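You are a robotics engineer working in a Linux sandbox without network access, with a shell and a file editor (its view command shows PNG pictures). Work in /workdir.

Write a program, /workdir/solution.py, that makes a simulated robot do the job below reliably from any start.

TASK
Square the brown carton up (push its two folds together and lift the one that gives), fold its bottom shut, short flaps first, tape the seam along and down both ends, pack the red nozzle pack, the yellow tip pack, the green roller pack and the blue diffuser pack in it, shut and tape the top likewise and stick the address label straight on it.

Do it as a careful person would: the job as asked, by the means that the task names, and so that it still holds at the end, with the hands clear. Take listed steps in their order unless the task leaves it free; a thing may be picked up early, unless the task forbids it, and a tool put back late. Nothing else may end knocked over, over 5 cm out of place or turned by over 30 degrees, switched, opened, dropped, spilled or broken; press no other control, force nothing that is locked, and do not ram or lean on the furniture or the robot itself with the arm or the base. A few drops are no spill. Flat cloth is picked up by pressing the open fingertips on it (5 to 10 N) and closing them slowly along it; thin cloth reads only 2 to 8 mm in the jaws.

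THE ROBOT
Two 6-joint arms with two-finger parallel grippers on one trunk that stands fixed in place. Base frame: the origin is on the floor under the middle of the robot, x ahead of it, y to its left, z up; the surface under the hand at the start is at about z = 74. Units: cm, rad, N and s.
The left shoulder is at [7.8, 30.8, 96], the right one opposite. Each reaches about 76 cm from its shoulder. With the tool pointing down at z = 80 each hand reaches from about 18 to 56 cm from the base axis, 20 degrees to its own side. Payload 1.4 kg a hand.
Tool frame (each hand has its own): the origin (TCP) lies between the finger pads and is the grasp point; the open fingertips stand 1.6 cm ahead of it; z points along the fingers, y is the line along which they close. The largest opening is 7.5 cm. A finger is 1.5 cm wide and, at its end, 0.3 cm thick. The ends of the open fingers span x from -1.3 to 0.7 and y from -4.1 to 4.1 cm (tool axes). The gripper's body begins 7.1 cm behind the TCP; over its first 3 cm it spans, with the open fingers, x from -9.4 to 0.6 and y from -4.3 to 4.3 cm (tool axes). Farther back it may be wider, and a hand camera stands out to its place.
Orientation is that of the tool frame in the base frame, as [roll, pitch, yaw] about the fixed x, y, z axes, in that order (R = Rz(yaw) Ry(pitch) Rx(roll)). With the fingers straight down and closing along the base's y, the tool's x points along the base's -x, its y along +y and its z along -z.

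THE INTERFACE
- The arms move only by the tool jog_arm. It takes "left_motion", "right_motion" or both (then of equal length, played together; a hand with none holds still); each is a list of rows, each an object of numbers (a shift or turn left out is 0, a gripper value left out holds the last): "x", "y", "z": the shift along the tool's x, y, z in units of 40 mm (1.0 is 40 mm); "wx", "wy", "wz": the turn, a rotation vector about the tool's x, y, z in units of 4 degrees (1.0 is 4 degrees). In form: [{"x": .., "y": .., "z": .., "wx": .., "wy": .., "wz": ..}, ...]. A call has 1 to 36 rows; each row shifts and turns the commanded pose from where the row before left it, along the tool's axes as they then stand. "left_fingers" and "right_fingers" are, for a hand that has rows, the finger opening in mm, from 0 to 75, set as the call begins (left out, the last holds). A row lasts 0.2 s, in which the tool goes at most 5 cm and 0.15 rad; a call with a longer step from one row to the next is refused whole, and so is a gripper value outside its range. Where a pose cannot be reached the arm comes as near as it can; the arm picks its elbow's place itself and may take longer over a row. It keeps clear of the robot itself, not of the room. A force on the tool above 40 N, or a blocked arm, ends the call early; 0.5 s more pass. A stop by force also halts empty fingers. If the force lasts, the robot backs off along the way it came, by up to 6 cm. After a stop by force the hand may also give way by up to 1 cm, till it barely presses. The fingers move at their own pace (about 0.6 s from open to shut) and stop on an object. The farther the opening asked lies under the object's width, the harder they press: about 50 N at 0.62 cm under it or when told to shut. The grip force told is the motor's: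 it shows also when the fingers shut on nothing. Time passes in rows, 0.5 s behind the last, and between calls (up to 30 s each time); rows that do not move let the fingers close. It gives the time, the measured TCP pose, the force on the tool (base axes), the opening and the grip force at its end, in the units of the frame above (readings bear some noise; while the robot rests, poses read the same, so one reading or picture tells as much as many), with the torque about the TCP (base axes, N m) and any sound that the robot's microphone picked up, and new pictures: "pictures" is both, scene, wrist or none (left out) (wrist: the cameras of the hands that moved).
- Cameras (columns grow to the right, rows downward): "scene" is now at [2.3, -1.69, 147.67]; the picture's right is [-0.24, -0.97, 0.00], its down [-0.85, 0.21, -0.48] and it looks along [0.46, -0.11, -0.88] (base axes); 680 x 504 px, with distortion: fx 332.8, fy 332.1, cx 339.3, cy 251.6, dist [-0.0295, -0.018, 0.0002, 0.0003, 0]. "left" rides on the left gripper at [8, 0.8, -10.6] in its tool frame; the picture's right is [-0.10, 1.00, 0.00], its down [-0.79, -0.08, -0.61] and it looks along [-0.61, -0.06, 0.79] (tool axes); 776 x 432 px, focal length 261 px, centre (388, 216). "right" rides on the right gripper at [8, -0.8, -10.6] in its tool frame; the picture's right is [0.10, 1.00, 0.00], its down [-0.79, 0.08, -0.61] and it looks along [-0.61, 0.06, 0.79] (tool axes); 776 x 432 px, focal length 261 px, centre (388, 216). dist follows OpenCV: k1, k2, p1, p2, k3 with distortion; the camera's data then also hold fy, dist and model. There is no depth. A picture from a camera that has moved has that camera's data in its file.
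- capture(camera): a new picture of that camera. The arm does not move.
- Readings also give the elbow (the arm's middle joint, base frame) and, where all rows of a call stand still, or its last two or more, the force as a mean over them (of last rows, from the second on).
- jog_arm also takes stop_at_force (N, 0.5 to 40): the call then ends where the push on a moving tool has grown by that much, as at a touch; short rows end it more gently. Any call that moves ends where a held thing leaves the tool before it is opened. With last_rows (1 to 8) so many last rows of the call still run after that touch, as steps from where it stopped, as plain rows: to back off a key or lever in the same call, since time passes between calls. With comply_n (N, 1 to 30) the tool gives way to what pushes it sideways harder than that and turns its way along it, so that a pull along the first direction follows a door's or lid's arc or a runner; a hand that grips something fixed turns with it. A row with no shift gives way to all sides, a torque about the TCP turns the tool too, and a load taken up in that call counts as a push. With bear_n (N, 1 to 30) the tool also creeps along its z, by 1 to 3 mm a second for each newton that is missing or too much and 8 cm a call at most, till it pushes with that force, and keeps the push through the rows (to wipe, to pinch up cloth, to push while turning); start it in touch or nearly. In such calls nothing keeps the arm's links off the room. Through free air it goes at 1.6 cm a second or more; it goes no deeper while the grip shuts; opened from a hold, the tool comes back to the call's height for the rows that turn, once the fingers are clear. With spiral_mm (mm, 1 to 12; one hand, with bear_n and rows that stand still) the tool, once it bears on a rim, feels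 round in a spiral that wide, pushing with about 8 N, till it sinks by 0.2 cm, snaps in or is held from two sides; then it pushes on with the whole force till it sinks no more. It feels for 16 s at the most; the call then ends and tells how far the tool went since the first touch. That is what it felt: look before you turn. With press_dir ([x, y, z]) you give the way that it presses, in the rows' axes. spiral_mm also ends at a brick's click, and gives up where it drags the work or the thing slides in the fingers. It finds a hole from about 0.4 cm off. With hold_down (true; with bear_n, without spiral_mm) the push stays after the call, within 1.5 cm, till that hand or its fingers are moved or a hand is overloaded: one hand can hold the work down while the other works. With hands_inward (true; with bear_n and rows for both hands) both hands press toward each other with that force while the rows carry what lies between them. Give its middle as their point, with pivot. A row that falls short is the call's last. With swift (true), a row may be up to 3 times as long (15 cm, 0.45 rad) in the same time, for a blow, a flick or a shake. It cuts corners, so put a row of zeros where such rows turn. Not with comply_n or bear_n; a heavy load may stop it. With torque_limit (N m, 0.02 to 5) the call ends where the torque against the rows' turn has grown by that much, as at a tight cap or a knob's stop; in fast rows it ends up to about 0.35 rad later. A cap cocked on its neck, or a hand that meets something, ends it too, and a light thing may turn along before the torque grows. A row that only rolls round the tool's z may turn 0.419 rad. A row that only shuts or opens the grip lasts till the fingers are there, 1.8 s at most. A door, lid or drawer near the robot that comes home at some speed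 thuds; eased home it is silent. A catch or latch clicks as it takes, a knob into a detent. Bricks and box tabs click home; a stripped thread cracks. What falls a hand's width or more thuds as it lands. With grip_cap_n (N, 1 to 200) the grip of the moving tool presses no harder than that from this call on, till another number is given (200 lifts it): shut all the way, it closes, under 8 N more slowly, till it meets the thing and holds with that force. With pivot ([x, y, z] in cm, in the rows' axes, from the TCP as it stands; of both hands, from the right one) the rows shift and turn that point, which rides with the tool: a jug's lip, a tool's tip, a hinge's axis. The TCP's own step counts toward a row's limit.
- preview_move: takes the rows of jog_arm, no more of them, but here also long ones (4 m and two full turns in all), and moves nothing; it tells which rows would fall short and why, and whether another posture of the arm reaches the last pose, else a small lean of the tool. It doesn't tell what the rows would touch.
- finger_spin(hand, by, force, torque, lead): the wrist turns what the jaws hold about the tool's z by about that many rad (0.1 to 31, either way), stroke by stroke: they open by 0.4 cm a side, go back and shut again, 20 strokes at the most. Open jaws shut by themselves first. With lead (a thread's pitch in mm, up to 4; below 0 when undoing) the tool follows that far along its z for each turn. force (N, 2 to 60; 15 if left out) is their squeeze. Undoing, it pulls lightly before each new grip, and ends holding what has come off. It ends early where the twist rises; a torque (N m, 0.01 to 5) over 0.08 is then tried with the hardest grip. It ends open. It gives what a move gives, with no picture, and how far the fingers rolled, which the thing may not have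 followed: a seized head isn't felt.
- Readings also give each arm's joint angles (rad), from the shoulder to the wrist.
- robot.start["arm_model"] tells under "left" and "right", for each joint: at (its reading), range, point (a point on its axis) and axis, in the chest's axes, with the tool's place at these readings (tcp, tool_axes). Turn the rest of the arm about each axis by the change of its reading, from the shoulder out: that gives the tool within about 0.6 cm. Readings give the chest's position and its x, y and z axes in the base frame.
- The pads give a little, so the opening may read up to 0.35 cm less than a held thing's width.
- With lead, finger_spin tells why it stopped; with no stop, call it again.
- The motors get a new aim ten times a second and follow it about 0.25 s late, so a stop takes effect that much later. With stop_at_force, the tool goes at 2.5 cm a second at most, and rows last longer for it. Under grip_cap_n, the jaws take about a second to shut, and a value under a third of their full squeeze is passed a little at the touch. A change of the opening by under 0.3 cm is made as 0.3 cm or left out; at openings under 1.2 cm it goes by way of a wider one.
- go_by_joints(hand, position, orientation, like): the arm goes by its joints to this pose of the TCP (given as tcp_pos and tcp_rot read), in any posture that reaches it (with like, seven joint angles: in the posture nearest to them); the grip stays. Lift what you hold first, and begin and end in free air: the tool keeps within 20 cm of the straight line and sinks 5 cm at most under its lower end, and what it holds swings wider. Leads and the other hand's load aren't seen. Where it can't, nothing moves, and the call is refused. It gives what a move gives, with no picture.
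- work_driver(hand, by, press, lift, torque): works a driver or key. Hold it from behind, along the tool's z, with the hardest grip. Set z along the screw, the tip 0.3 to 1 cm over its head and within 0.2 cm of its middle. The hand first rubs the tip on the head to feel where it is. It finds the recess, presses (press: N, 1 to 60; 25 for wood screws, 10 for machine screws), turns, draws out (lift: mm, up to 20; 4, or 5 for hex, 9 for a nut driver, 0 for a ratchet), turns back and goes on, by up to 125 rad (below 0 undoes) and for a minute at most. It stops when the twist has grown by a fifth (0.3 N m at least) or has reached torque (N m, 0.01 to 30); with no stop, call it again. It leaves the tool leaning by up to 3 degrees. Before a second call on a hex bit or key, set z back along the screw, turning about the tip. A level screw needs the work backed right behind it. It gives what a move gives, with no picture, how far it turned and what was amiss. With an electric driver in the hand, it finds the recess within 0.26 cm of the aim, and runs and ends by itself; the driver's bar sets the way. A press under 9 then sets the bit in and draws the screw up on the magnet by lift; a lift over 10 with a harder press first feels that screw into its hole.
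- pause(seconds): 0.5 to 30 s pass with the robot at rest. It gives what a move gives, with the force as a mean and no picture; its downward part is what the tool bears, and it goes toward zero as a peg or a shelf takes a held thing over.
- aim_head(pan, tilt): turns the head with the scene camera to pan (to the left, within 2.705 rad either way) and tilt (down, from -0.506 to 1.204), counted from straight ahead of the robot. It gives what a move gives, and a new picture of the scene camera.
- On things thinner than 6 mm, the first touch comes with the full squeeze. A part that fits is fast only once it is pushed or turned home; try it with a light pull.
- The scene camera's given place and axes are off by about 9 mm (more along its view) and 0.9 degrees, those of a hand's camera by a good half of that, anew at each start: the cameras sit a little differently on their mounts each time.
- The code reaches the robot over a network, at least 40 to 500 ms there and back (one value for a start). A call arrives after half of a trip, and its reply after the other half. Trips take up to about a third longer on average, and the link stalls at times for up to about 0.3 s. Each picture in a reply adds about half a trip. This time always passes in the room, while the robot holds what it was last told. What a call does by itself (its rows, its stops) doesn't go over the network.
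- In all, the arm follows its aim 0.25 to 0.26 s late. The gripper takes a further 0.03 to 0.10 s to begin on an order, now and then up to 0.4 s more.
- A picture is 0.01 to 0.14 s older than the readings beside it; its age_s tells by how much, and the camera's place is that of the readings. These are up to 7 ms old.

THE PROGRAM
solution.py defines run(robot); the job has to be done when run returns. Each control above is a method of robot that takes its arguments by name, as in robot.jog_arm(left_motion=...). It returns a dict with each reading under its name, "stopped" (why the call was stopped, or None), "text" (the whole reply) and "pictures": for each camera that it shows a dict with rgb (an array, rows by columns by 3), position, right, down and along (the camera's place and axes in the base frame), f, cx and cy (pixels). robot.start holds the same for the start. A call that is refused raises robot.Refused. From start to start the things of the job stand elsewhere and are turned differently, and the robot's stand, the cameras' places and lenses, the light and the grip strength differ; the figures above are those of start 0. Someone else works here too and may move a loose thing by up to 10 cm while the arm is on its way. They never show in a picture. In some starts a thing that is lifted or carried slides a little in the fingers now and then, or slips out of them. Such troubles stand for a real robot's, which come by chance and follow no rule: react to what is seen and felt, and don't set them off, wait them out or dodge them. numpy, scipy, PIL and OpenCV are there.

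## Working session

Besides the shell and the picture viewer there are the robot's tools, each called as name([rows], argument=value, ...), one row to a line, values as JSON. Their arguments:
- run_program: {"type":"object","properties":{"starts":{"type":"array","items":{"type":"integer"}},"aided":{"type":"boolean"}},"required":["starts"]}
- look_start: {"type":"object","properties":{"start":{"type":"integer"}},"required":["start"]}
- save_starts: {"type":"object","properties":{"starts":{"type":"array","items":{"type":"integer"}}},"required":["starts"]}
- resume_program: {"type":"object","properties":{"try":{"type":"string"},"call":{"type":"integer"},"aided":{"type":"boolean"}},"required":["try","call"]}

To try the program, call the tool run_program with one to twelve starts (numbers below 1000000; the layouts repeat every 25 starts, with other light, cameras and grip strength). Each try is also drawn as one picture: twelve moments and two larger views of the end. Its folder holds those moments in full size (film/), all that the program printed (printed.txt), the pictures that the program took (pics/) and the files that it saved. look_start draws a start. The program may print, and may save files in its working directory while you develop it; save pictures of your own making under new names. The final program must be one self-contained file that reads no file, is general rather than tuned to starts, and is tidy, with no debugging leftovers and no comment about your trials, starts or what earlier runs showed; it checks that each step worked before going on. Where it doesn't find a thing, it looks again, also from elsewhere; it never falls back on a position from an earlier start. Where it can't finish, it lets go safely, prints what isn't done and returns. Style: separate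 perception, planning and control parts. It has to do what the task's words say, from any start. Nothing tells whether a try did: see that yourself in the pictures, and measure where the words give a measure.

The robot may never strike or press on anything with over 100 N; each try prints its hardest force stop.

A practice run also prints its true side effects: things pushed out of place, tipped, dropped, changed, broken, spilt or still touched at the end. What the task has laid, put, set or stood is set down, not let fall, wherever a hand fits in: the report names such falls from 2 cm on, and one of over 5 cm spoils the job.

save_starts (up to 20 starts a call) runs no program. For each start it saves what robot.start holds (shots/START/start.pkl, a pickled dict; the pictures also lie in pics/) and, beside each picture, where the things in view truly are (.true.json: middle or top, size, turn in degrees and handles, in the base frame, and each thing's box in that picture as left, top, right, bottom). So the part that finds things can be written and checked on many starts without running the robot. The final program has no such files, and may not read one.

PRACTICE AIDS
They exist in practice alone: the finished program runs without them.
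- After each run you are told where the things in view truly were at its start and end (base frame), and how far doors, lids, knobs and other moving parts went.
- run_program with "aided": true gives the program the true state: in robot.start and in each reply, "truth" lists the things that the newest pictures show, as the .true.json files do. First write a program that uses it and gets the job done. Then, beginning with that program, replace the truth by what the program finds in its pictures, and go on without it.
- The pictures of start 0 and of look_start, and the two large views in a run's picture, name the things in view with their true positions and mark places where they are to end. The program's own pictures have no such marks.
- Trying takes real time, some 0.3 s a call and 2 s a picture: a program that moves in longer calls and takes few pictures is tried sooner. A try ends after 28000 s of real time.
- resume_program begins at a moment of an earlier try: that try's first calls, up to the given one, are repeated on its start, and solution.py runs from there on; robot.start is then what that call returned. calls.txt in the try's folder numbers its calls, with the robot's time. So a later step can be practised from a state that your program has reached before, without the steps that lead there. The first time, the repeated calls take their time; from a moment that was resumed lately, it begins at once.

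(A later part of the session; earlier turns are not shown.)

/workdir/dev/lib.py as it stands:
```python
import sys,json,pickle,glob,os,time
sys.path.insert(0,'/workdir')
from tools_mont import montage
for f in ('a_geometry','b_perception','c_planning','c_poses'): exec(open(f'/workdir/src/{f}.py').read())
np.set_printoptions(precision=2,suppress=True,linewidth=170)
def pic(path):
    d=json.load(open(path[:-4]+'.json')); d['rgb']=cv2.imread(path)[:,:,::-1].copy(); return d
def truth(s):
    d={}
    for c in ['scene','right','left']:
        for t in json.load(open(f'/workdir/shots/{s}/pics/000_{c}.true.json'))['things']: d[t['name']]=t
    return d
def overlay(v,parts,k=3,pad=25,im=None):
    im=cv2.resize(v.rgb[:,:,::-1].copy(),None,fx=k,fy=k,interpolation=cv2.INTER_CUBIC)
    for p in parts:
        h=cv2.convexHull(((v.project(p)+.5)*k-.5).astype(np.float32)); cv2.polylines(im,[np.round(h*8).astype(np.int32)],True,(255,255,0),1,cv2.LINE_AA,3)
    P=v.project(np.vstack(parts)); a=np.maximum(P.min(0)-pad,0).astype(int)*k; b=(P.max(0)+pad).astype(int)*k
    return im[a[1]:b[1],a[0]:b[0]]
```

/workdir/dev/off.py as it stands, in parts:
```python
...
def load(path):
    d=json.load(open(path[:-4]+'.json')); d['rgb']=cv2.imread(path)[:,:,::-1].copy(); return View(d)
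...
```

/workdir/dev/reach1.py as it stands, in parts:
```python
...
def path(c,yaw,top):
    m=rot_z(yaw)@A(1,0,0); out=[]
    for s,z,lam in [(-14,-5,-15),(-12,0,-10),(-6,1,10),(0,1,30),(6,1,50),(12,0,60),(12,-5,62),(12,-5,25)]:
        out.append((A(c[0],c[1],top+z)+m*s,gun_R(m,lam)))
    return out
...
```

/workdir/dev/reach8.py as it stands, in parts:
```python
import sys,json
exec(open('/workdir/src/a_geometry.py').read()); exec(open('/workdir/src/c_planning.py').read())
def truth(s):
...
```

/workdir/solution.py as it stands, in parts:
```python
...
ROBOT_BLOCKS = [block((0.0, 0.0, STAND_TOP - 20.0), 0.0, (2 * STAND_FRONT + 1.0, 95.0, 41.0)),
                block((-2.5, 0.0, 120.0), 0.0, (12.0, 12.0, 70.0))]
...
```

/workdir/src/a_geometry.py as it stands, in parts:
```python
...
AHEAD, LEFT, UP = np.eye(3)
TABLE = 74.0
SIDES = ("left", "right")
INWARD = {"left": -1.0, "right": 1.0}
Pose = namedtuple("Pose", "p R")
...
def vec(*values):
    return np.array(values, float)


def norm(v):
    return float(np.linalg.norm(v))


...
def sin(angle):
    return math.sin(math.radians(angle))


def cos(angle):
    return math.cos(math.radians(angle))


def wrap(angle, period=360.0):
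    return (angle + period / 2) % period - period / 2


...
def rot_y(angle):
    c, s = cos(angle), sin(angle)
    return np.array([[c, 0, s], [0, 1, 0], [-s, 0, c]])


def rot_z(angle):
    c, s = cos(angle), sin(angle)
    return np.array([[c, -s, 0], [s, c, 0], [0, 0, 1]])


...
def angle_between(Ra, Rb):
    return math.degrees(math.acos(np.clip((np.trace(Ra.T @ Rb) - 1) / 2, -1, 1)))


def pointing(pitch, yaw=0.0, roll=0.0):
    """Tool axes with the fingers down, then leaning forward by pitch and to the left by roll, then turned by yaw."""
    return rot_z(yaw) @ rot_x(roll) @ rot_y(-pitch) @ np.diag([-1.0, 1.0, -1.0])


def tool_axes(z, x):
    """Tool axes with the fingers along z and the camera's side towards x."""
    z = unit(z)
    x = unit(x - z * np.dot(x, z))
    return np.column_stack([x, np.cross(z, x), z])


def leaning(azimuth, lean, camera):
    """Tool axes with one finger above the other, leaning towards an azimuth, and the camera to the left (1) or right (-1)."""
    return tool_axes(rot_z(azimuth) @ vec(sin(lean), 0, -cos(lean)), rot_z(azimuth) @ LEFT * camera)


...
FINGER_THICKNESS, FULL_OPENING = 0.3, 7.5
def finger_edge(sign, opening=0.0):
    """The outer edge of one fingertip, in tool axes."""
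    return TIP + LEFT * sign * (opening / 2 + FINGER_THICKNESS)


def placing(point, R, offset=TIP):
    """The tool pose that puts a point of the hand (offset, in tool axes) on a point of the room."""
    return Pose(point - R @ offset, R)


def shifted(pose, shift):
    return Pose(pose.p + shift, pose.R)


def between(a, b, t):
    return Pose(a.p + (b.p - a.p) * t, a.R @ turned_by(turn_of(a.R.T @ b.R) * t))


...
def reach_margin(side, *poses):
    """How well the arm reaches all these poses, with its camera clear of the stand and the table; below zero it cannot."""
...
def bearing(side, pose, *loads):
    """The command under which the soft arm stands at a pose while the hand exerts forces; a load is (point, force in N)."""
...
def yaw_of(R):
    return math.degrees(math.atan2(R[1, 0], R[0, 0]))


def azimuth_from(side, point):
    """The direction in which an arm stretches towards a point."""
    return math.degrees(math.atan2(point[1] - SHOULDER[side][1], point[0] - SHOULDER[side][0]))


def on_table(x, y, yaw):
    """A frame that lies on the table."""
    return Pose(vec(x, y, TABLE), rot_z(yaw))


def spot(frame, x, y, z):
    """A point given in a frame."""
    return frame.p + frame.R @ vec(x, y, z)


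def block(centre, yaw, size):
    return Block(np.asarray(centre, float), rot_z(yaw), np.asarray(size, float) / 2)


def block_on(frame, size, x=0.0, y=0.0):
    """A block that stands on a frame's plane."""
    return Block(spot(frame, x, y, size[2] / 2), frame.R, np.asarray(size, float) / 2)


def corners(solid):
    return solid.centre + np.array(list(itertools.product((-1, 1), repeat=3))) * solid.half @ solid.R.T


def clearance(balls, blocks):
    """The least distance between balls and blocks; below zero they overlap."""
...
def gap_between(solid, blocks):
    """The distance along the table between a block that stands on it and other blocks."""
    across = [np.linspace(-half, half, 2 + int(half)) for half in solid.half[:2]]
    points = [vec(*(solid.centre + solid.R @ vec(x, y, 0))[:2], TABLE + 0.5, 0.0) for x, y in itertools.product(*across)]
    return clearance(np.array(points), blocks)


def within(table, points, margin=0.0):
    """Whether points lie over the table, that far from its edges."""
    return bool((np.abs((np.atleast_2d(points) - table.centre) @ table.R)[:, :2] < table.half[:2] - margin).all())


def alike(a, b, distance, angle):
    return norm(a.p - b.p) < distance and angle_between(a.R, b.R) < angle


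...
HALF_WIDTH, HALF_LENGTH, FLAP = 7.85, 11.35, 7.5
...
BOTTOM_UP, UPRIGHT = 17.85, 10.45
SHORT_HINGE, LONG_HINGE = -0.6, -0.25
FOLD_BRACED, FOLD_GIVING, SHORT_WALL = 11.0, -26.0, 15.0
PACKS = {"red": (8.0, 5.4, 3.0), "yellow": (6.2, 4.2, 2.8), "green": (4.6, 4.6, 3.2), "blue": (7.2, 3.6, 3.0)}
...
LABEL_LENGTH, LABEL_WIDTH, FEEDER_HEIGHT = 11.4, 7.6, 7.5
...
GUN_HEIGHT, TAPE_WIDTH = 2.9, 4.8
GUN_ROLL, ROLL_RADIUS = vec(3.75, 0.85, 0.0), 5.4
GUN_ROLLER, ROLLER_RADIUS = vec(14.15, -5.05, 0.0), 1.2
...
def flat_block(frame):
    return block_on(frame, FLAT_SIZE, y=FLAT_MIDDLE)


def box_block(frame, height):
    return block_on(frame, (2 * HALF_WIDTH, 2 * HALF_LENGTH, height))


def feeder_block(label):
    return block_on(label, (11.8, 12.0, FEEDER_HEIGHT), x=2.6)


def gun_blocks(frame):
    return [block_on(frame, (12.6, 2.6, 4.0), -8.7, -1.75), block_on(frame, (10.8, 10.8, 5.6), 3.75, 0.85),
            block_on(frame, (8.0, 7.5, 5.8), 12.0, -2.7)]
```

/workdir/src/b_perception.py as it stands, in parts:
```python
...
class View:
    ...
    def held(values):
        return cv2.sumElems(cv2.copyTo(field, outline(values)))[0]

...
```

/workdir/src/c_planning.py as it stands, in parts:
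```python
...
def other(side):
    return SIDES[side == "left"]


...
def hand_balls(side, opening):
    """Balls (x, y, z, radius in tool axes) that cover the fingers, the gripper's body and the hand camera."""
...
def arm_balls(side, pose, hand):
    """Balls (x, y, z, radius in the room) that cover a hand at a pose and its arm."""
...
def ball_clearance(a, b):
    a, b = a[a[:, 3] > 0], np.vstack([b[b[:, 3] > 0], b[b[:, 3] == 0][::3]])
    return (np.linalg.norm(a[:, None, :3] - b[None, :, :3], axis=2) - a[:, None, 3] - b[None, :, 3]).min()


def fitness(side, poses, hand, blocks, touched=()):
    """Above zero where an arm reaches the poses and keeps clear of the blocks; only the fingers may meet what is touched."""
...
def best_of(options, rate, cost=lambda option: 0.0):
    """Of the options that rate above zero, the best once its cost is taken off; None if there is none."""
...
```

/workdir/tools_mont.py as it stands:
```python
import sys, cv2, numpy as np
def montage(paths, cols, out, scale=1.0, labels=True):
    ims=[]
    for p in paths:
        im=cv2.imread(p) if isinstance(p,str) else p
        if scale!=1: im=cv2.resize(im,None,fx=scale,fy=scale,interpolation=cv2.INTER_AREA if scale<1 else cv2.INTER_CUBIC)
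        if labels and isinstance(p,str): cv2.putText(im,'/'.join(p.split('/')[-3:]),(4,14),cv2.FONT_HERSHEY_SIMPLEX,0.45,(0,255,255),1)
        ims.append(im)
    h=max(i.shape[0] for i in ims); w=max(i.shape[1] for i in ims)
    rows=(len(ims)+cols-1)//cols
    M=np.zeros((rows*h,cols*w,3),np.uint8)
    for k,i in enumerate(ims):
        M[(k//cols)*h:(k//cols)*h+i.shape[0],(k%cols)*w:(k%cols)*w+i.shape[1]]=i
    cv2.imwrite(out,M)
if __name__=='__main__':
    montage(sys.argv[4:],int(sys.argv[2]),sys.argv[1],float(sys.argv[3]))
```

```bash
cd /workdir; cat > src/c_poses.py <<'E'


# --- The flat carton ---

# A fingertip that presses on something flat: where (in that thing's frame) and how the hand leans.
Press = namedtuple("Press", "point lean swing camera")
LEANS = tuple(itertools.product((25, 35, 45, 55, 62, 68), (0, -30, 30), (-1, 1)))


def press_pose(side, frame, press, height=0.0, force=None):
    point = spot(frame, *press.point) + UP * height
    pose = placing(point, leaning(azimuth_from(side, point) + press.swing, press.lean, press.camera), finger_edge(-press.camera))
    return pose if force is None else bearing(side, pose, (point, force))


def plan_press(side, frames, points, blocks, table, touched=()):
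    """How a fingertip can press on one of the points of a flat thing all along its frames."""
    def rate(press):
        if not all(within(table, spot(frame, *press.point), 2.5) for frame in frames):
            return -1.0
        poses = [press_pose(side, frame, press) for frame in frames] + [press_pose(side, frames[0], press, 3.0)]
        return fitness(side, poses, hand_balls(side, 0.0), blocks, touched)

    return best_of([Press(point, *lean) for point in points for lean in LEANS], rate,
                   lambda press: 0.001 * (abs(press.lean - 35) + abs(press.swing)) + 0.01 * (press.camera != INWARD[side])
                   + 0.01 * points.index(press.point))


def sweep(start, goal, count=5):
    return [between(start, goal, t) for t in np.linspace(0, 1, count)]


def plan_drag(start, goal, blocks, table):
    """Frames and two presses that drag the flat carton to a goal, or as far towards it as one go allows; None if none do."""
    points = {"left": [(x, y, 1.1) for y in (5, 8, 0) for x in (0, -4, 4, 9, -9)],
              "right": [(x, y, 1.3) for y in (-19, -15, -23) for x in (0, -4, 4, 9, -9)]}
    for part in (1.0, 0.6, 0.35):
        frames = sweep(start, between(start, goal, part))
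        presses = {side: plan_press(side, frames, points[side], blocks, table) for side in SIDES}
        if all(presses.values()) and all(ball_clearance(*[arm_balls(side, press_pose(side, frame, presses[side]), hand_balls(side, 0.0))
                                                          for side in SIDES]) > 2.0 for frame in frames):
            return frames, presses
    return None


FORK_OPENING = 0.5


def bracing_pose(carton, point, lean=28):
    """The left hand's fingertip at the fold that stays on the table."""
    return placing(point, leaning(yaw_of(carton.R) - 65, lean, -1), finger_edge(1))


def fork_pose(carton, point):
    """The right hand's fingertips, a little apart, at the fold that gives."""
    return placing(point, leaning(yaw_of(carton.R) + 65, 40, 1), finger_edge(-1, FORK_OPENING))


def fold_arc(angle, radius=SHORT_WALL):
    """How far the fold that gives has come, in the carton's frame, when the short walls stand at an angle."""
    return vec(0.0, SHORT_WALL - radius * cos(angle), radius * sin(angle) - 0.5)


def plan_squaring_place(carton, station, blocks, table):
    """Where the flat carton is best squared: where it lies if that will do, else close to the station."""
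    def rate(frame):
        braced, giving = spot(frame, 0, FOLD_BRACED, 0), spot(frame, 0, FOLD_GIVING, 0)
        along = frame.R @ LEFT
        if not within(table, [braced + 3 * along, giving - 3 * along, frame.p], 6.0):
            return -1.0
        swept = min(gap_between(flat_block(f), blocks) for f in sweep(carton, frame)[1:]) - min(gap_between(flat_block(carton), blocks), 1.5)
        left = [bracing_pose(frame, braced + along * back, lean) for back, lean in ((0, 28), (0, 50), (8, 50))]
        right = [fork_pose(frame, giving - 3.5 * along)] + [fork_pose(frame, giving + frame.R @ fold_arc(angle)) for angle in (60, 133)]
        return min(0.05 + swept / 10, fitness("left", left, hand_balls("left", 0.0), blocks), fitness("right", right, hand_balls("right", FORK_OPENING), blocks))

    def cost(frame):
        offset = frame.p - station.p + 7.0 * LEFT
        return 0.008 * norm(offset * vec(1, 0.7, 0)) + 0.003 * abs(yaw_of(frame.R) + 3) + 0.06 * (frame is not carton)

    places = [on_table(station.p[0] + x, station.p[1] + y, yaw) for x in range(-6, 5, 2) for y in range(-11, 6, 2) for yaw in (-15, -3, 9)]
    return best_of([carton] + places, rate, cost)


# --- Squeezing the box between two fingertips; a frame then stands for the point between them ---

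Hold = namedtuple("Hold", "pitch lean")
LEVEL_HOLDS = tuple(Hold(pitch, lean) for pitch in range(-30, 100, 10) for lean in (24, 30, 40, 50, 60))
ROLLING_HOLDS = tuple(Hold(pitch, lean) for pitch in range(50, 95, 5) for lean in (35, 45, 55))
SQUEEZE, STAND_OFF = 8.0, 2.8


def squeeze_pose(side, frame, hold, gap=0.0, force=0.0):
    forward, inward = rot_y(-hold.pitch), INWARD[side] * LEFT
    R = tool_axes(forward @ -UP * cos(hold.lean) + inward * sin(hold.lean), forward @ -AHEAD)
    point = frame.p - frame.R @ inward * (HALF_LENGTH + gap)
    pose = placing(point, frame.R @ R, finger_edge(INWARD[side]))
    return bearing(side, pose, (point, frame.R @ inward * force + 0.5 * UP)) if force else pose


def plan_holds(frames, holds, carton, blocks, least=0.0):
    """For both hands, a hold that lasts through the frames; None if there is none."""
    def rate(side, hold):
        hand = hand_balls(side, 0.0)
        poses = [squeeze_pose(side, frame, hold) for frame in frames[1::2]] + [squeeze_pose(side, frames[k], hold, STAND_OFF) for k in (0, -1)]
        commands = [squeeze_pose(side, frame, hold, 0.0, SQUEEZE) for frame in frames[::2]]
        return min(reach_margin(side, *commands), 0.03 + fitness(side, [squeeze_pose(side, frames[0], hold)], hand, [], [carton]),
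                   fitness(side, poses, hand, [*blocks, *ROBOT_BLOCKS])) - least

    chosen = {side: best_of(holds, functools.partial(rate, side), lambda hold: 0.0006 * abs(hold.lean - 43)) for side in SIDES}
    return chosen if all(chosen.values()) else None


def plan_shift(box, goal, height, carton, blocks):
    """Frames and holds that slide and turn the box, held at a height, to a goal or part of the way; None if none do."""
    for part in (1.0, 0.6, 0.35):
        frames = [shifted(frame, UP * height) for frame in sweep(box, between(box, goal, part))]
        holds = plan_holds(frames, LEVEL_HOLDS, carton, blocks)
        if holds:
            return frames, holds
    return None


def plan_roll(start, end, ahead, carton, blocks):
    """Frames and holds that roll the box forward onto the face that lies ahead of the grip; None if none do."""
    high = start.p[2] - TABLE

    def edge(angle):
        return rot_y(angle) @ vec(ahead, 0, -high)

    def landed(angle):
        return Pose(spot(end, -high, 0, 0) - end.R @ edge(angle), end.R)

    for turn, least in itertools.product((90, 85, 80, 75, 70), (0.03,)):
        frames = [start]
        for t in np.linspace(0, 1, 7):
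            p, R = between(start, landed(turn), t)
            frames.append(Pose(vec(*p[:2], TABLE + 1.5 - edge(turn * t)[2]), R @ rot_y(turn * t)))
        frames += [Pose(landed(angle).p - UP * sink, end.R @ rot_y(turn)) for angle, sink in ((turn, 0), (45 + turn / 2, 0.3), (90, 0.3))]
        holds = plan_holds(frames, ROLLING_HOLDS, carton, blocks, least)
        if holds:
            return frames, holds
    return None


# --- The flaps ---

OVERFOLD = 143.0


def short_flap_pose(side, box, top, angle, force=0.0):
    """A shut hand that folds the short flap on its side to an angle."""
    m = INWARD[side]
    tip = spot(box, 0, -m * (11.15 - 6.0 * sin(angle) + 0.9 * cos(angle)), top + SHORT_HINGE + 6.0 * cos(angle) + 0.4 * sin(angle))
    pose = placing(tip, box.R @ pointing(np.interp(angle, (60, 130), (40, 24)), m * 90))
    return bearing(side, pose, (tip, box.R @ vec(0, m * cos(angle), -sin(angle)) * force))


def long_flap_poses(side, box, top, angle, force=0.0, back=0.0):
    """One hand folds a long flap, the right the far one and the left the near one, while the other braces the box."""
    m, hinge = INWARD[side], top + LONG_HINGE
    radius, way = np.interp(angle, (45, 90), (5.6, 5.0)), np.interp(angle, (0, 15, 75, 90), (10, 12, 68, 90))
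    tip = spot(box, m * (7.7 - radius * sin(angle) + 0.5 * cos(angle) + back * (1 + 0.2 * m)), 0.5 * m,
               hinge + radius * cos(angle) + 0.3 * sin(angle) + 0.2 * back)
    wall, axes = (vec(-8.2, -1.0, -1.5), pointing(55, -35)) if side == "right" else (vec(8.8, 1.0, -2.0), pointing(50, 75))
    wall = spot(box, wall[0] - 0.8 * m * back, wall[1], hinge + wall[2])
    return {side: bearing(side, placing(tip, box.R @ pointing(45, m * 55)), (tip, box.R @ vec(-m * cos(way), 0, -sin(way)) * force)),
            other(side): bearing(other(side), placing(wall, box.R @ axes), (wall, box.R @ AHEAD * m * 0.85 * force * cos(angle)))}


def straddle_pose(box, height, force=0.0):
    """The open left hand with one fingertip on each long flap."""
    point = spot(box, 0, 3.0, height)
    return bearing("left", placing(point, box.R @ pointing(40, -90)), (point, -UP * force))


# --- The packs ---

# Where a pack goes in the box: the hand's place across and along, its lean and pitch, and how far off its middle the pack is held.
Slot = namedtuple("Slot", "across along lean pitch overhang")
SLOTS = {"red": Slot(-2.7, -1.8, -7, 12, 2.4), "yellow": Slot(3.6, -6.0, 12, 34, -1.2),
         "green": Slot(-2.9, -6.2, -7, 34, -0.6), "blue": Slot(4.0, -1.8, 12, 12, 2.0)}
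GRIP_HEIGHT, BOX_FLOOR, HOVER = 2.4, 0.7, 5.0

# How a pack is taken: the hand's azimuth as seen from the pack, its pitch and how far off its middle the pack is held.
Pick = namedtuple("Pick", "azimuth pitch overhang")


def pick_pose(pack, pick, height=0.0):
    way = pack.R @ rot_z(pick.azimuth)
    return Pose(pack.p + way @ vec(pick.overhang, 0, GRIP_HEIGHT + height), way @ pointing(pick.pitch))


def picks_of(name, overhang):
    square = PACKS[name][0] - PACKS[name][1] < 0.1
    return [Pick(azimuth, pitch, overhang) for azimuth in range(0, 360, 90 if square else 180) for pitch in (6, 12, 20, 27, 34, 40, 45)]


def pick_fitness(side, pack, pick, blocks, opening=FULL_OPENING):
    return fitness(side, [pick_pose(pack, pick), pick_pose(pack, pick, HOVER)], hand_balls(side, opening), blocks)


def plan_pick(name, pack, blocks, least=0.0):
    """How the left hand takes a pack so that it will lie level in its slot, or None."""
    slot = SLOTS[name]
    picks = [pick for pick in picks_of(name, slot.overhang) if abs(pick.pitch - slot.pitch) <= 22]
    return best_of(picks, lambda pick: pick_fitness("left", pack, pick, blocks) - least, lambda pick: 0.006 * abs(pick.pitch - slot.pitch))


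def plan_set_aside(side, name, pack, blocks, needed, table, standing):
    """A pick and a free place for a pack, outside the needed room, from which the left hand can pack it later; or None."""
    def rate(option):
        pick, place = option
        solid = block_on(place, PACKS[name])
        if not within(table, corners(solid), 2.5) or reach_margin(side, pick_pose(place, pick)) < 0.02:
            return -1.0
        room = min(gap_between(solid, needed), gap_between(solid, blocks) - 2.8)
        if room < 0 or not plan_pick(name, place, [*blocks, *standing], 0.04):
            return -1.0
        return min(0.08 + room / 25, usable[pick], pick_fitness(side, place, pick, blocks))

    usable = {pick: pick_fitness(side, pack, pick, blocks) for pick in picks_of(name, 0.0)}
    picks = sorted((pick for pick in usable if usable[pick] > 0), key=lambda pick: 0.002 * abs(pick.pitch - 25) - usable[pick])[:3]
    options = [(pick, on_table(x, y, azimuth - pick.azimuth)) for pick in picks for azimuth in (-90, -45, 0, 45)
               for x in np.arange(26.0, 66.0, 2.5) for y in np.arange(-10.0, 45.0, 2.5)]
    return best_of(options, rate, lambda option: 0.0012 * norm(option[1].p - vec(42, 38, TABLE)))


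def packing_way(box, slot):
    """The left hand's poses from above the open box down to a slot."""
    def at(across, along, height, lean, pitch):
        return Pose(spot(box, across, along, height), box.R @ rot_y(-lean) @ pointing(pitch, -90))
    low = BOX_FLOOR + GRIP_HEIGHT
    return [at(0, -5.6, 22.0, 6, 38), at(0, -6.1, 11.5, 3, 36), at(slot.across, slot.along - 0.2, low + 3.5, slot.lean, slot.pitch),
            at(slot.across, slot.along, low, slot.lean, slot.pitch)]


def plan_station(blocks, table):
    """Where the box stands while it is folded and packed."""
    def rate(box):
        poses = {"left": [pose for slot in SLOTS.values() for pose in packing_way(box, slot)], "right": []}
        for side, top in itertools.product(SIDES, (BOTTOM_UP, UPRIGHT)):
            poses[side] += [short_flap_pose(side, box, top, angle) for angle in (-30, OVERFOLD)]
            for step in ((0, 0, 2.5), (45, 8, 0), (90, 10, 0)):
                for hand, pose in long_flap_poses(side, box, top, *step).items():
                    poses[hand].append(pose)
        return min(0.06 + edge_distance(table, corners(box_block(box, 0))) / 25, 0.04 + gap_between(block_on(box, (26, 24, 1)), blocks) / 25,
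                   *(0.04 + fitness(side, poses[side], hand_balls(side, 0.0), blocks) for side in SIDES))

    places = [on_table(x, y, 0) for x in range(34, 52) for y in range(-9, 6)]
    return best_of(places, rate, lambda box: 0.004 * norm(box.p - vec(42.5, -3.5, TABLE)))


def room_needed(station):
    """The room that the box and the hands take at the station, with what the box hides behind it."""
    return [block_on(station, (80.0, 60.0, 10.0), x=22.0, y=-12.0)]


# --- The tape gun ---

GUN_GRASP = Pose(vec(-5.8, -1.75, -0.8), pointing(-12, 180))
GUN_MIDDLE, GUN_WEIGHT = vec(2.2, -1.0, 0.0), 5.0
GUN_BALLS = np.array([(3.75 + 3 * cos(a), 0.85 + 3 * sin(a), 0, 3.0) for a in range(0, 360, 60)] + [(11.5, -2.8, 0, 2.8)]
                     + [(14.15, -5.05, z, 1.3) for z in (-1.7, 1.7)] + [(x, -1.75, 0, 1.6) for x in (-14, -11, -8)], float)
GUN_IN_HAND = np.column_stack([(GUN_BALLS[:, :3] - GUN_GRASP.p) @ GUN_GRASP.R, GUN_BALLS[:, 3]])
WALL = HALF_LENGTH + ROLLER_RADIUS


def gun_grasp_pose(gun, height=0.0):
    return Pose(spot(gun, *(GUN_GRASP.p + UP * (GUN_HEIGHT + height))), gun.R @ GUN_GRASP.R)


def gun_fitness(gun, blocks):
    """Above zero where the gun lies so that it can be taken up for taping."""
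    return fitness("right", [gun_grasp_pose(gun, height) for height in (0.0, 8.0)], hand_balls("right", 6.0), blocks)


def towing_pose(gun, hold, height=0.0):
    """The right hand on the end of the handle."""
    return placing(spot(gun, -12.8, -1.75, 1.8 + height), gun.R @ pointing(hold.pitch, 0, hold.lean))


def gun_sweep(start, goal):
    """The gun's frames on a way along which its roll runs straight."""
    ends = [Pose(spot(frame, *GUN_ROLL), frame.R) for frame in (start, goal)]
    return [Pose(spot(frame, *-GUN_ROLL), frame.R) for frame in sweep(*ends)]


def plan_tow(start, goal, blocks):
    """The hold on the handle by which the gun is towed over the table, with its fitness; the hold is None if none will do."""
    def rate(hold):
        poses = [towing_pose(frame, hold) for frame in gun_sweep(start, goal)[::2]] + [towing_pose(frame, hold, 5.0) for frame in (start, goal)]
        return fitness("right", poses, hand_balls("right", 5.5), blocks)

    holds = [Hold(pitch, lean) for pitch in (10, 20, 30, 40, 48) for lean in (0, -6, -12)]
    hold = best_of(holds, rate, lambda hold: 0.004 * abs(hold.lean) + 0.0005 * abs(hold.pitch - 25))
    return hold, rate(hold) if hold else -1.0


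def plan_gun_place(gun, blocks, table):
    """Where the gun has to lie to be taken up: as near as may be to where it does."""
    def rate(place):
        margin = gun_fitness(place, blocks) - 0.04
        if margin < 0 or place is gun:
            return margin
        parts = [part for frame in gun_sweep(gun, place)[1:] for part in gun_blocks(frame)]
        return min(margin, (edge_distance(table, corners(parts[-2])) - 1.0) / 10, plan_tow(gun, place, blocks)[1],
                   0.03 + (min(gap_between(part, blocks) for part in parts) - min(room, 2.0)) / 10)

    room = min(gap_between(part, blocks) for part in gun_blocks(gun))
    roll, yaw = spot(gun, *GUN_ROLL), yaw_of(gun.R)
    rolls = [on_table(roll[0] + x, roll[1] + y, yaw + turn) for x in range(-24, 13, 3) for y in range(-18, 19, 3) for turn in range(-20, 90, 7)]
    places = [Pose(spot(frame, *-GUN_ROLL), frame.R) for frame in rolls]
    return best_of([gun] + places, rate, lambda place: 0.004 * norm(spot(place, *GUN_ROLL) - roll) + 0.0012 * angle_between(place.R, gun.R)
                   + 0.04 * (place is not gun))


def taping_pose(box, at, lean, roller=GUN_ROLLER, force=None):
    """The right hand when the roller is at a point of the box's frame and the gun's handle leans ahead of it by an angle."""
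    way = box.R @ LEFT
    down = -UP * cos(lean) - way * sin(lean)
    R = np.column_stack([down, np.cross(np.cross(UP, way), down), np.cross(UP, way)])
    point = spot(box, *at)
    pose = Pose(point + R @ (GUN_GRASP.p - roller), R @ GUN_GRASP.R)
    if force is None:
        return pose
    return bearing("right", pose, (point + R @ (GUN_MIDDLE - roller), UP * GUN_WEIGHT), (point, box.R @ vec(0, *force)))


def taping_course(box, top):
    """Some poses of the right hand along the tape's course: before the left hand lets go of the flaps, and after it."""
    first = ((-18.0, -4.0, -10), (-WALL, -5.5, -10), (-WALL, 1.2, -10), (-4.0, 1.2, 0))
    second = ((8.0, 1.2, 52), (WALL, 0.0, 52), (WALL, -6.5, 52), (WALL, -6.5, 22), (WALL + 4.0, -5.5, 22))
    return [[taping_pose(box, (0, along, top + height), lean, force=(0, 0)) for along, height, lean in part] for part in (first, second)]


def plan_hold_down(box, top, blocks):
    """A pose of the shut left hand on the taped box that keeps farthest from the gun at the second end."""
    gun_hand = np.vstack([hand_balls("right", 2.6), GUN_IN_HAND])
    gun_arm = np.vstack([arm_balls("right", pose, gun_hand) for pose in taping_course(box, top)[1]])

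    def rate(pose):
        margin = fitness("left", [pose, shifted(pose, UP * 3)], hand_balls("left", 0.0), blocks)
        return margin if margin < 0.03 else min(margin, 0.03 + ball_clearance(arm_balls("left", pose, hand_balls("left", 0.0)), gun_arm) / 100)

    return best_of([placing(spot(box, 3.8, along, top), pointing(pitch, azimuth)) for along in (-3, -1, 1)
                    for pitch in (30, 40, 50) for azimuth in range(-115, -30, 15)], rate)


def plan_taping_place(station, top, blocks, table):
    """Where and how the box stands while it is taped."""
    gun_hand = np.vstack([hand_balls("right", 2.6), GUN_IN_HAND])

    def rate(box):
        course = sum(taping_course(box, top), [])
        margin = min(reach_margin("right", *course), reach_margin("left", straddle_pose(box, top + 6.5), straddle_pose(box, top, 20)),
                     0.1 + edge_distance(table, corners(box_block(box, 0))) / 30)
        for pose in course if margin > 0 else ():
            margin = min(margin, (clearance(arm_balls("right", pose, gun_hand), blocks) - 1.0) / 15)
        return min(margin, min(gap_between(box_block(frame, 1), blocks) for frame in sweep(station, box)) / 15) if margin > 0 else margin

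    places = [on_table(x, y, yaw) for x in np.arange(35, 53, 1.5) for y in np.arange(-18, 8, 1.5) for yaw in (45, 50, 55, 60)]
    return best_of(places, rate, lambda box: 0.003 * norm(box.p - station.p + 3 * LEFT) + 0.002 * abs(yaw_of(box.R) - 55))


# --- The label ---

# How the label is held: the hand's azimuth as seen from the label, how steeply it dips, and the camera's side.
Pinch = namedtuple("Pinch", "swing dip camera")
LABEL_OVERLAP = 1.8


def label_pose(label, pinch, along, height=0.0):
    """The left hand with its fingertips that far onto the label."""
    tip = spot(label, along - LABEL_LENGTH / 2, 0, FEEDER_HEIGHT + height)
    return placing(tip, leaning(yaw_of(label.R) + pinch.swing, 90 - pinch.dip, pinch.camera))


def laying_pose(box, pinch, back, height, turn=0.0):
    """The left hand holding the label by its end over the box's top."""
    tip = spot(box, 0, LABEL_LENGTH / 2 - LABEL_OVERLAP + back, UPRIGHT + height)
    return placing(tip, leaning(yaw_of(box.R) - 90 + pinch.swing + turn, 90 - max(pinch.dip, 22), pinch.camera))


def plan_label(label, box, blocks, table):
    """A place for the box, best where it stands, and a pinch with which the label can be taken and laid on it; or None."""
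    def rate(option):
        place, pinch = option
        solid = box_block(place, UPRIGHT)
        taking = [label_pose(label, pinch, along, height) for along, height in ((LABEL_OVERLAP, 0), (-2.5, 0), (-6, 5))]
        laying = [laying_pose(place, pinch, back, height) for back, height in ((0, 1.2), (0, 7), (7, 3))]
        margin = min(reach_margin("left", *taking, *laying), 0.1 + edge_distance(table, corners(solid)) / 30)
        if margin < 0:
            return margin
        return min(margin, fitness("left", taking, hand_balls("left", 3.0), [solid], blocks),
                   fitness("left", laying, hand_balls("left", 0.0), blocks, [solid]) + 0.05, gap_between(solid, blocks) / 15)

    pinches = [Pinch(*values) for values in itertools.product((0, -10, 10, -20, 20, -30, 30), (14, 20, 26), (1, -1))]
    places = [box] + [shifted(box, vec(x, y, 0)) for x in (-6, -3, 0, 3) for y in (-16, -12, -8, -4, 4, 8, 12, 16)]
    return best_of(list(itertools.product(places, pinches)), rate,
                   lambda option: 0.001 * (abs(option[1].swing) + 2 * abs(option[1].dip - 18)) + 0.002 * norm(option[0].p - box.p)
                   + 0.08 * (option[0] is not box))
E
python3 - <<'E'
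p='/workdir/src/a_geometry.py'; s=open(p).read()
a=s.index('def within(table'); b=s.index('def alike')
s=s[:a]+'''def edge_distance(table, points):
    """How far the outermost of the points lies within the table's edges."""
    return float((table.half[:2] - np.abs((np.atleast_2d(points) - table.centre) @ table.R)[:, :2]).min())


def within(table, points, margin=0.0):
    return edge_distance(table, points) > margin


'''+s[b:]
open(p,'w').write(s)
E
cd dev; cat > layouts.py <<'E'
from lib import *
EDGES={0:(32.8,34.8),1:(33,45),2:(28,44),3:(28,34.8),4:(25,44),5:(29,52),6:(35,38),7:(31,37),8:(33,40),9:(33,34.8),10:(28,45),11:(25,35),12:(33,39.8),13:(28,45),14:(29,35),15:(24,36),16:(37.6,44.8),17:(32,38),18:(33,45),19:(31,45),20:(34,39),21:(28.2,34.6),22:(22,48),23:(28,35),24:(28,40)}
GUNS={0:(64,-64.4,34.5),12:(65,-57.8,-9),3:(58.6,-64.3,30.7),9:(60.3,-62.3,30.4)}
for f in glob.glob('/workdir/runs/073_*/cal.pkl'):
    s=int(f.split('start')[1].split('/')[0])
    for d in pickle.load(open(f,'rb')):
        for t in d[1].get('truth') or []:
            if 'gun' in t['name']: GUNS[s]=(*t['centre'][:2],t['yaw'])
GUNS[5]=(56.8,-42.5,15)
if os.path.exists('/workdir/dev/seen.json'):
    for k,v in json.load(open('/workdir/dev/seen.json')).items(): EDGES[int(k)]=v['edges']; GUNS[int(k)]=v['gun']
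def layout(s):
    T=truth(s); e=EDGES[s]; rnd=np.random.default_rng(s)
    F=lambda t,d: on_table(*t['centre'][:2],wrap(t['yaw']+d))
    table=block((e[0]+40,e[1]-62,TABLE),0,(80,124,0))
    carton=F(T['brown carton'],90)
    g=GUNS.get(s)
    while g is None or min(gap_between(b,[flat_block(carton)]) for b in gun_blocks(on_table(*g)))<2: g=(rnd.uniform(e[0]+13,e[0]+32),rnd.uniform(-64,-43),rnd.uniform(-10,35))
    packs={n:F([t for k,t in T.items() if k.startswith(n) and 'pack' in k][0],0) for n in PACKS}
    return dict(table=table,carton=carton,gun=on_table(*g),label=F(T['address label'],90),packs=packs,leaflet=block((e[0]+60,-28,87.5),0,(20,42,27)))
def show(f): return None if f is None else '(%.0f,%.0f,%.0f)'%(f.p[0],f.p[1],yaw_of(f.R))
E
cat > t10.py <<'E'
from layouts import *
for s in (range(25) if len(sys.argv)<2 else map(int,sys.argv[1:])):
    L=layout(s); fix=[L['leaflet'],feeder_block(L['label'])]; tb=L['table']; t=[time.time()]
    st=plan_station(fix,tb); t.append(time.time())
    if st is None: print(s,'no station'); continue
    sq=plan_squaring_place(L['carton'],st,fix+gun_blocks(L['gun']),tb); t.append(time.time())
    dr=sq and sq is not L['carton'] and plan_drag(L['carton'],sq,fix+gun_blocks(L['gun']),tb); t.append(time.time())
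    tp=[plan_taping_place(st,top,fix,tb) for top in (BOTTOM_UP,UPRIGHT)]; t.append(time.time())
    gp=plan_gun_place(L['gun'],fix+[box_block(st,25)],tb); t.append(time.time())
    lb=tp[1] and plan_label(L['label'],tp[1],fix,tb); t.append(time.time())
    print(s,'st',show(st),'flat',show(L['carton']),'>',show(sq),dr and (show(dr[0][-1]) if not alike(dr[0][-1],sq,.1,1) else 'ok'),'tape',*map(show,tp),'gun',show(L['gun']),'>',show(gp),gp and tuple(plan_tow(L['gun'],gp,fix)[0] or ()),'label',lb and (lb[0] is tp[1] or show(lb[0]),tuple(lb[1])),np.diff(t).round(0))
E
time python3 t10.py 0 5 7 16
```

```text
0 st (43,-4,0) flat (44,-23,18) > (43,-11,-3) ok tape (48,-8,50) (48,-8,55) gun (64,-64,34) > None None label ('(48,-24,55)', (-30, 20, 1)) [0. 0. 0. 1. 1. 1.]
5 st (43,-4,0) flat (43,-13,-6) > (43,-13,-6) False tape (46,-8,55) (46,-8,55) gun (47,-63,7) > (48,-64,22) (20, 0) label (True, (0, 20, 1)) [0. 0. 0. 0. 0. 0.]
7 st (42,-3,0) flat (47,-26,79) > (40,-8,-3) ok tape (47,-9,50) (47,-9,55) gun (48,-58,29) > (48,-58,29) (20, 0) label ('(47,-17,55)', (0, 20, 1)) [2. 0. 0. 1. 0. 0.]
16 st (47,0,0) flat (49,-18,21) > (47,-7,-3) ok tape (52,-3,45) (52,-3,50) gun (57,-56,6) > (54,-57,28) (20, 0) label (True, (0, 20, 1)) [2. 0. 0. 4. 0. 0.]
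real	0m12.949s
user	0m12.921s
sys	0m0.136s
```

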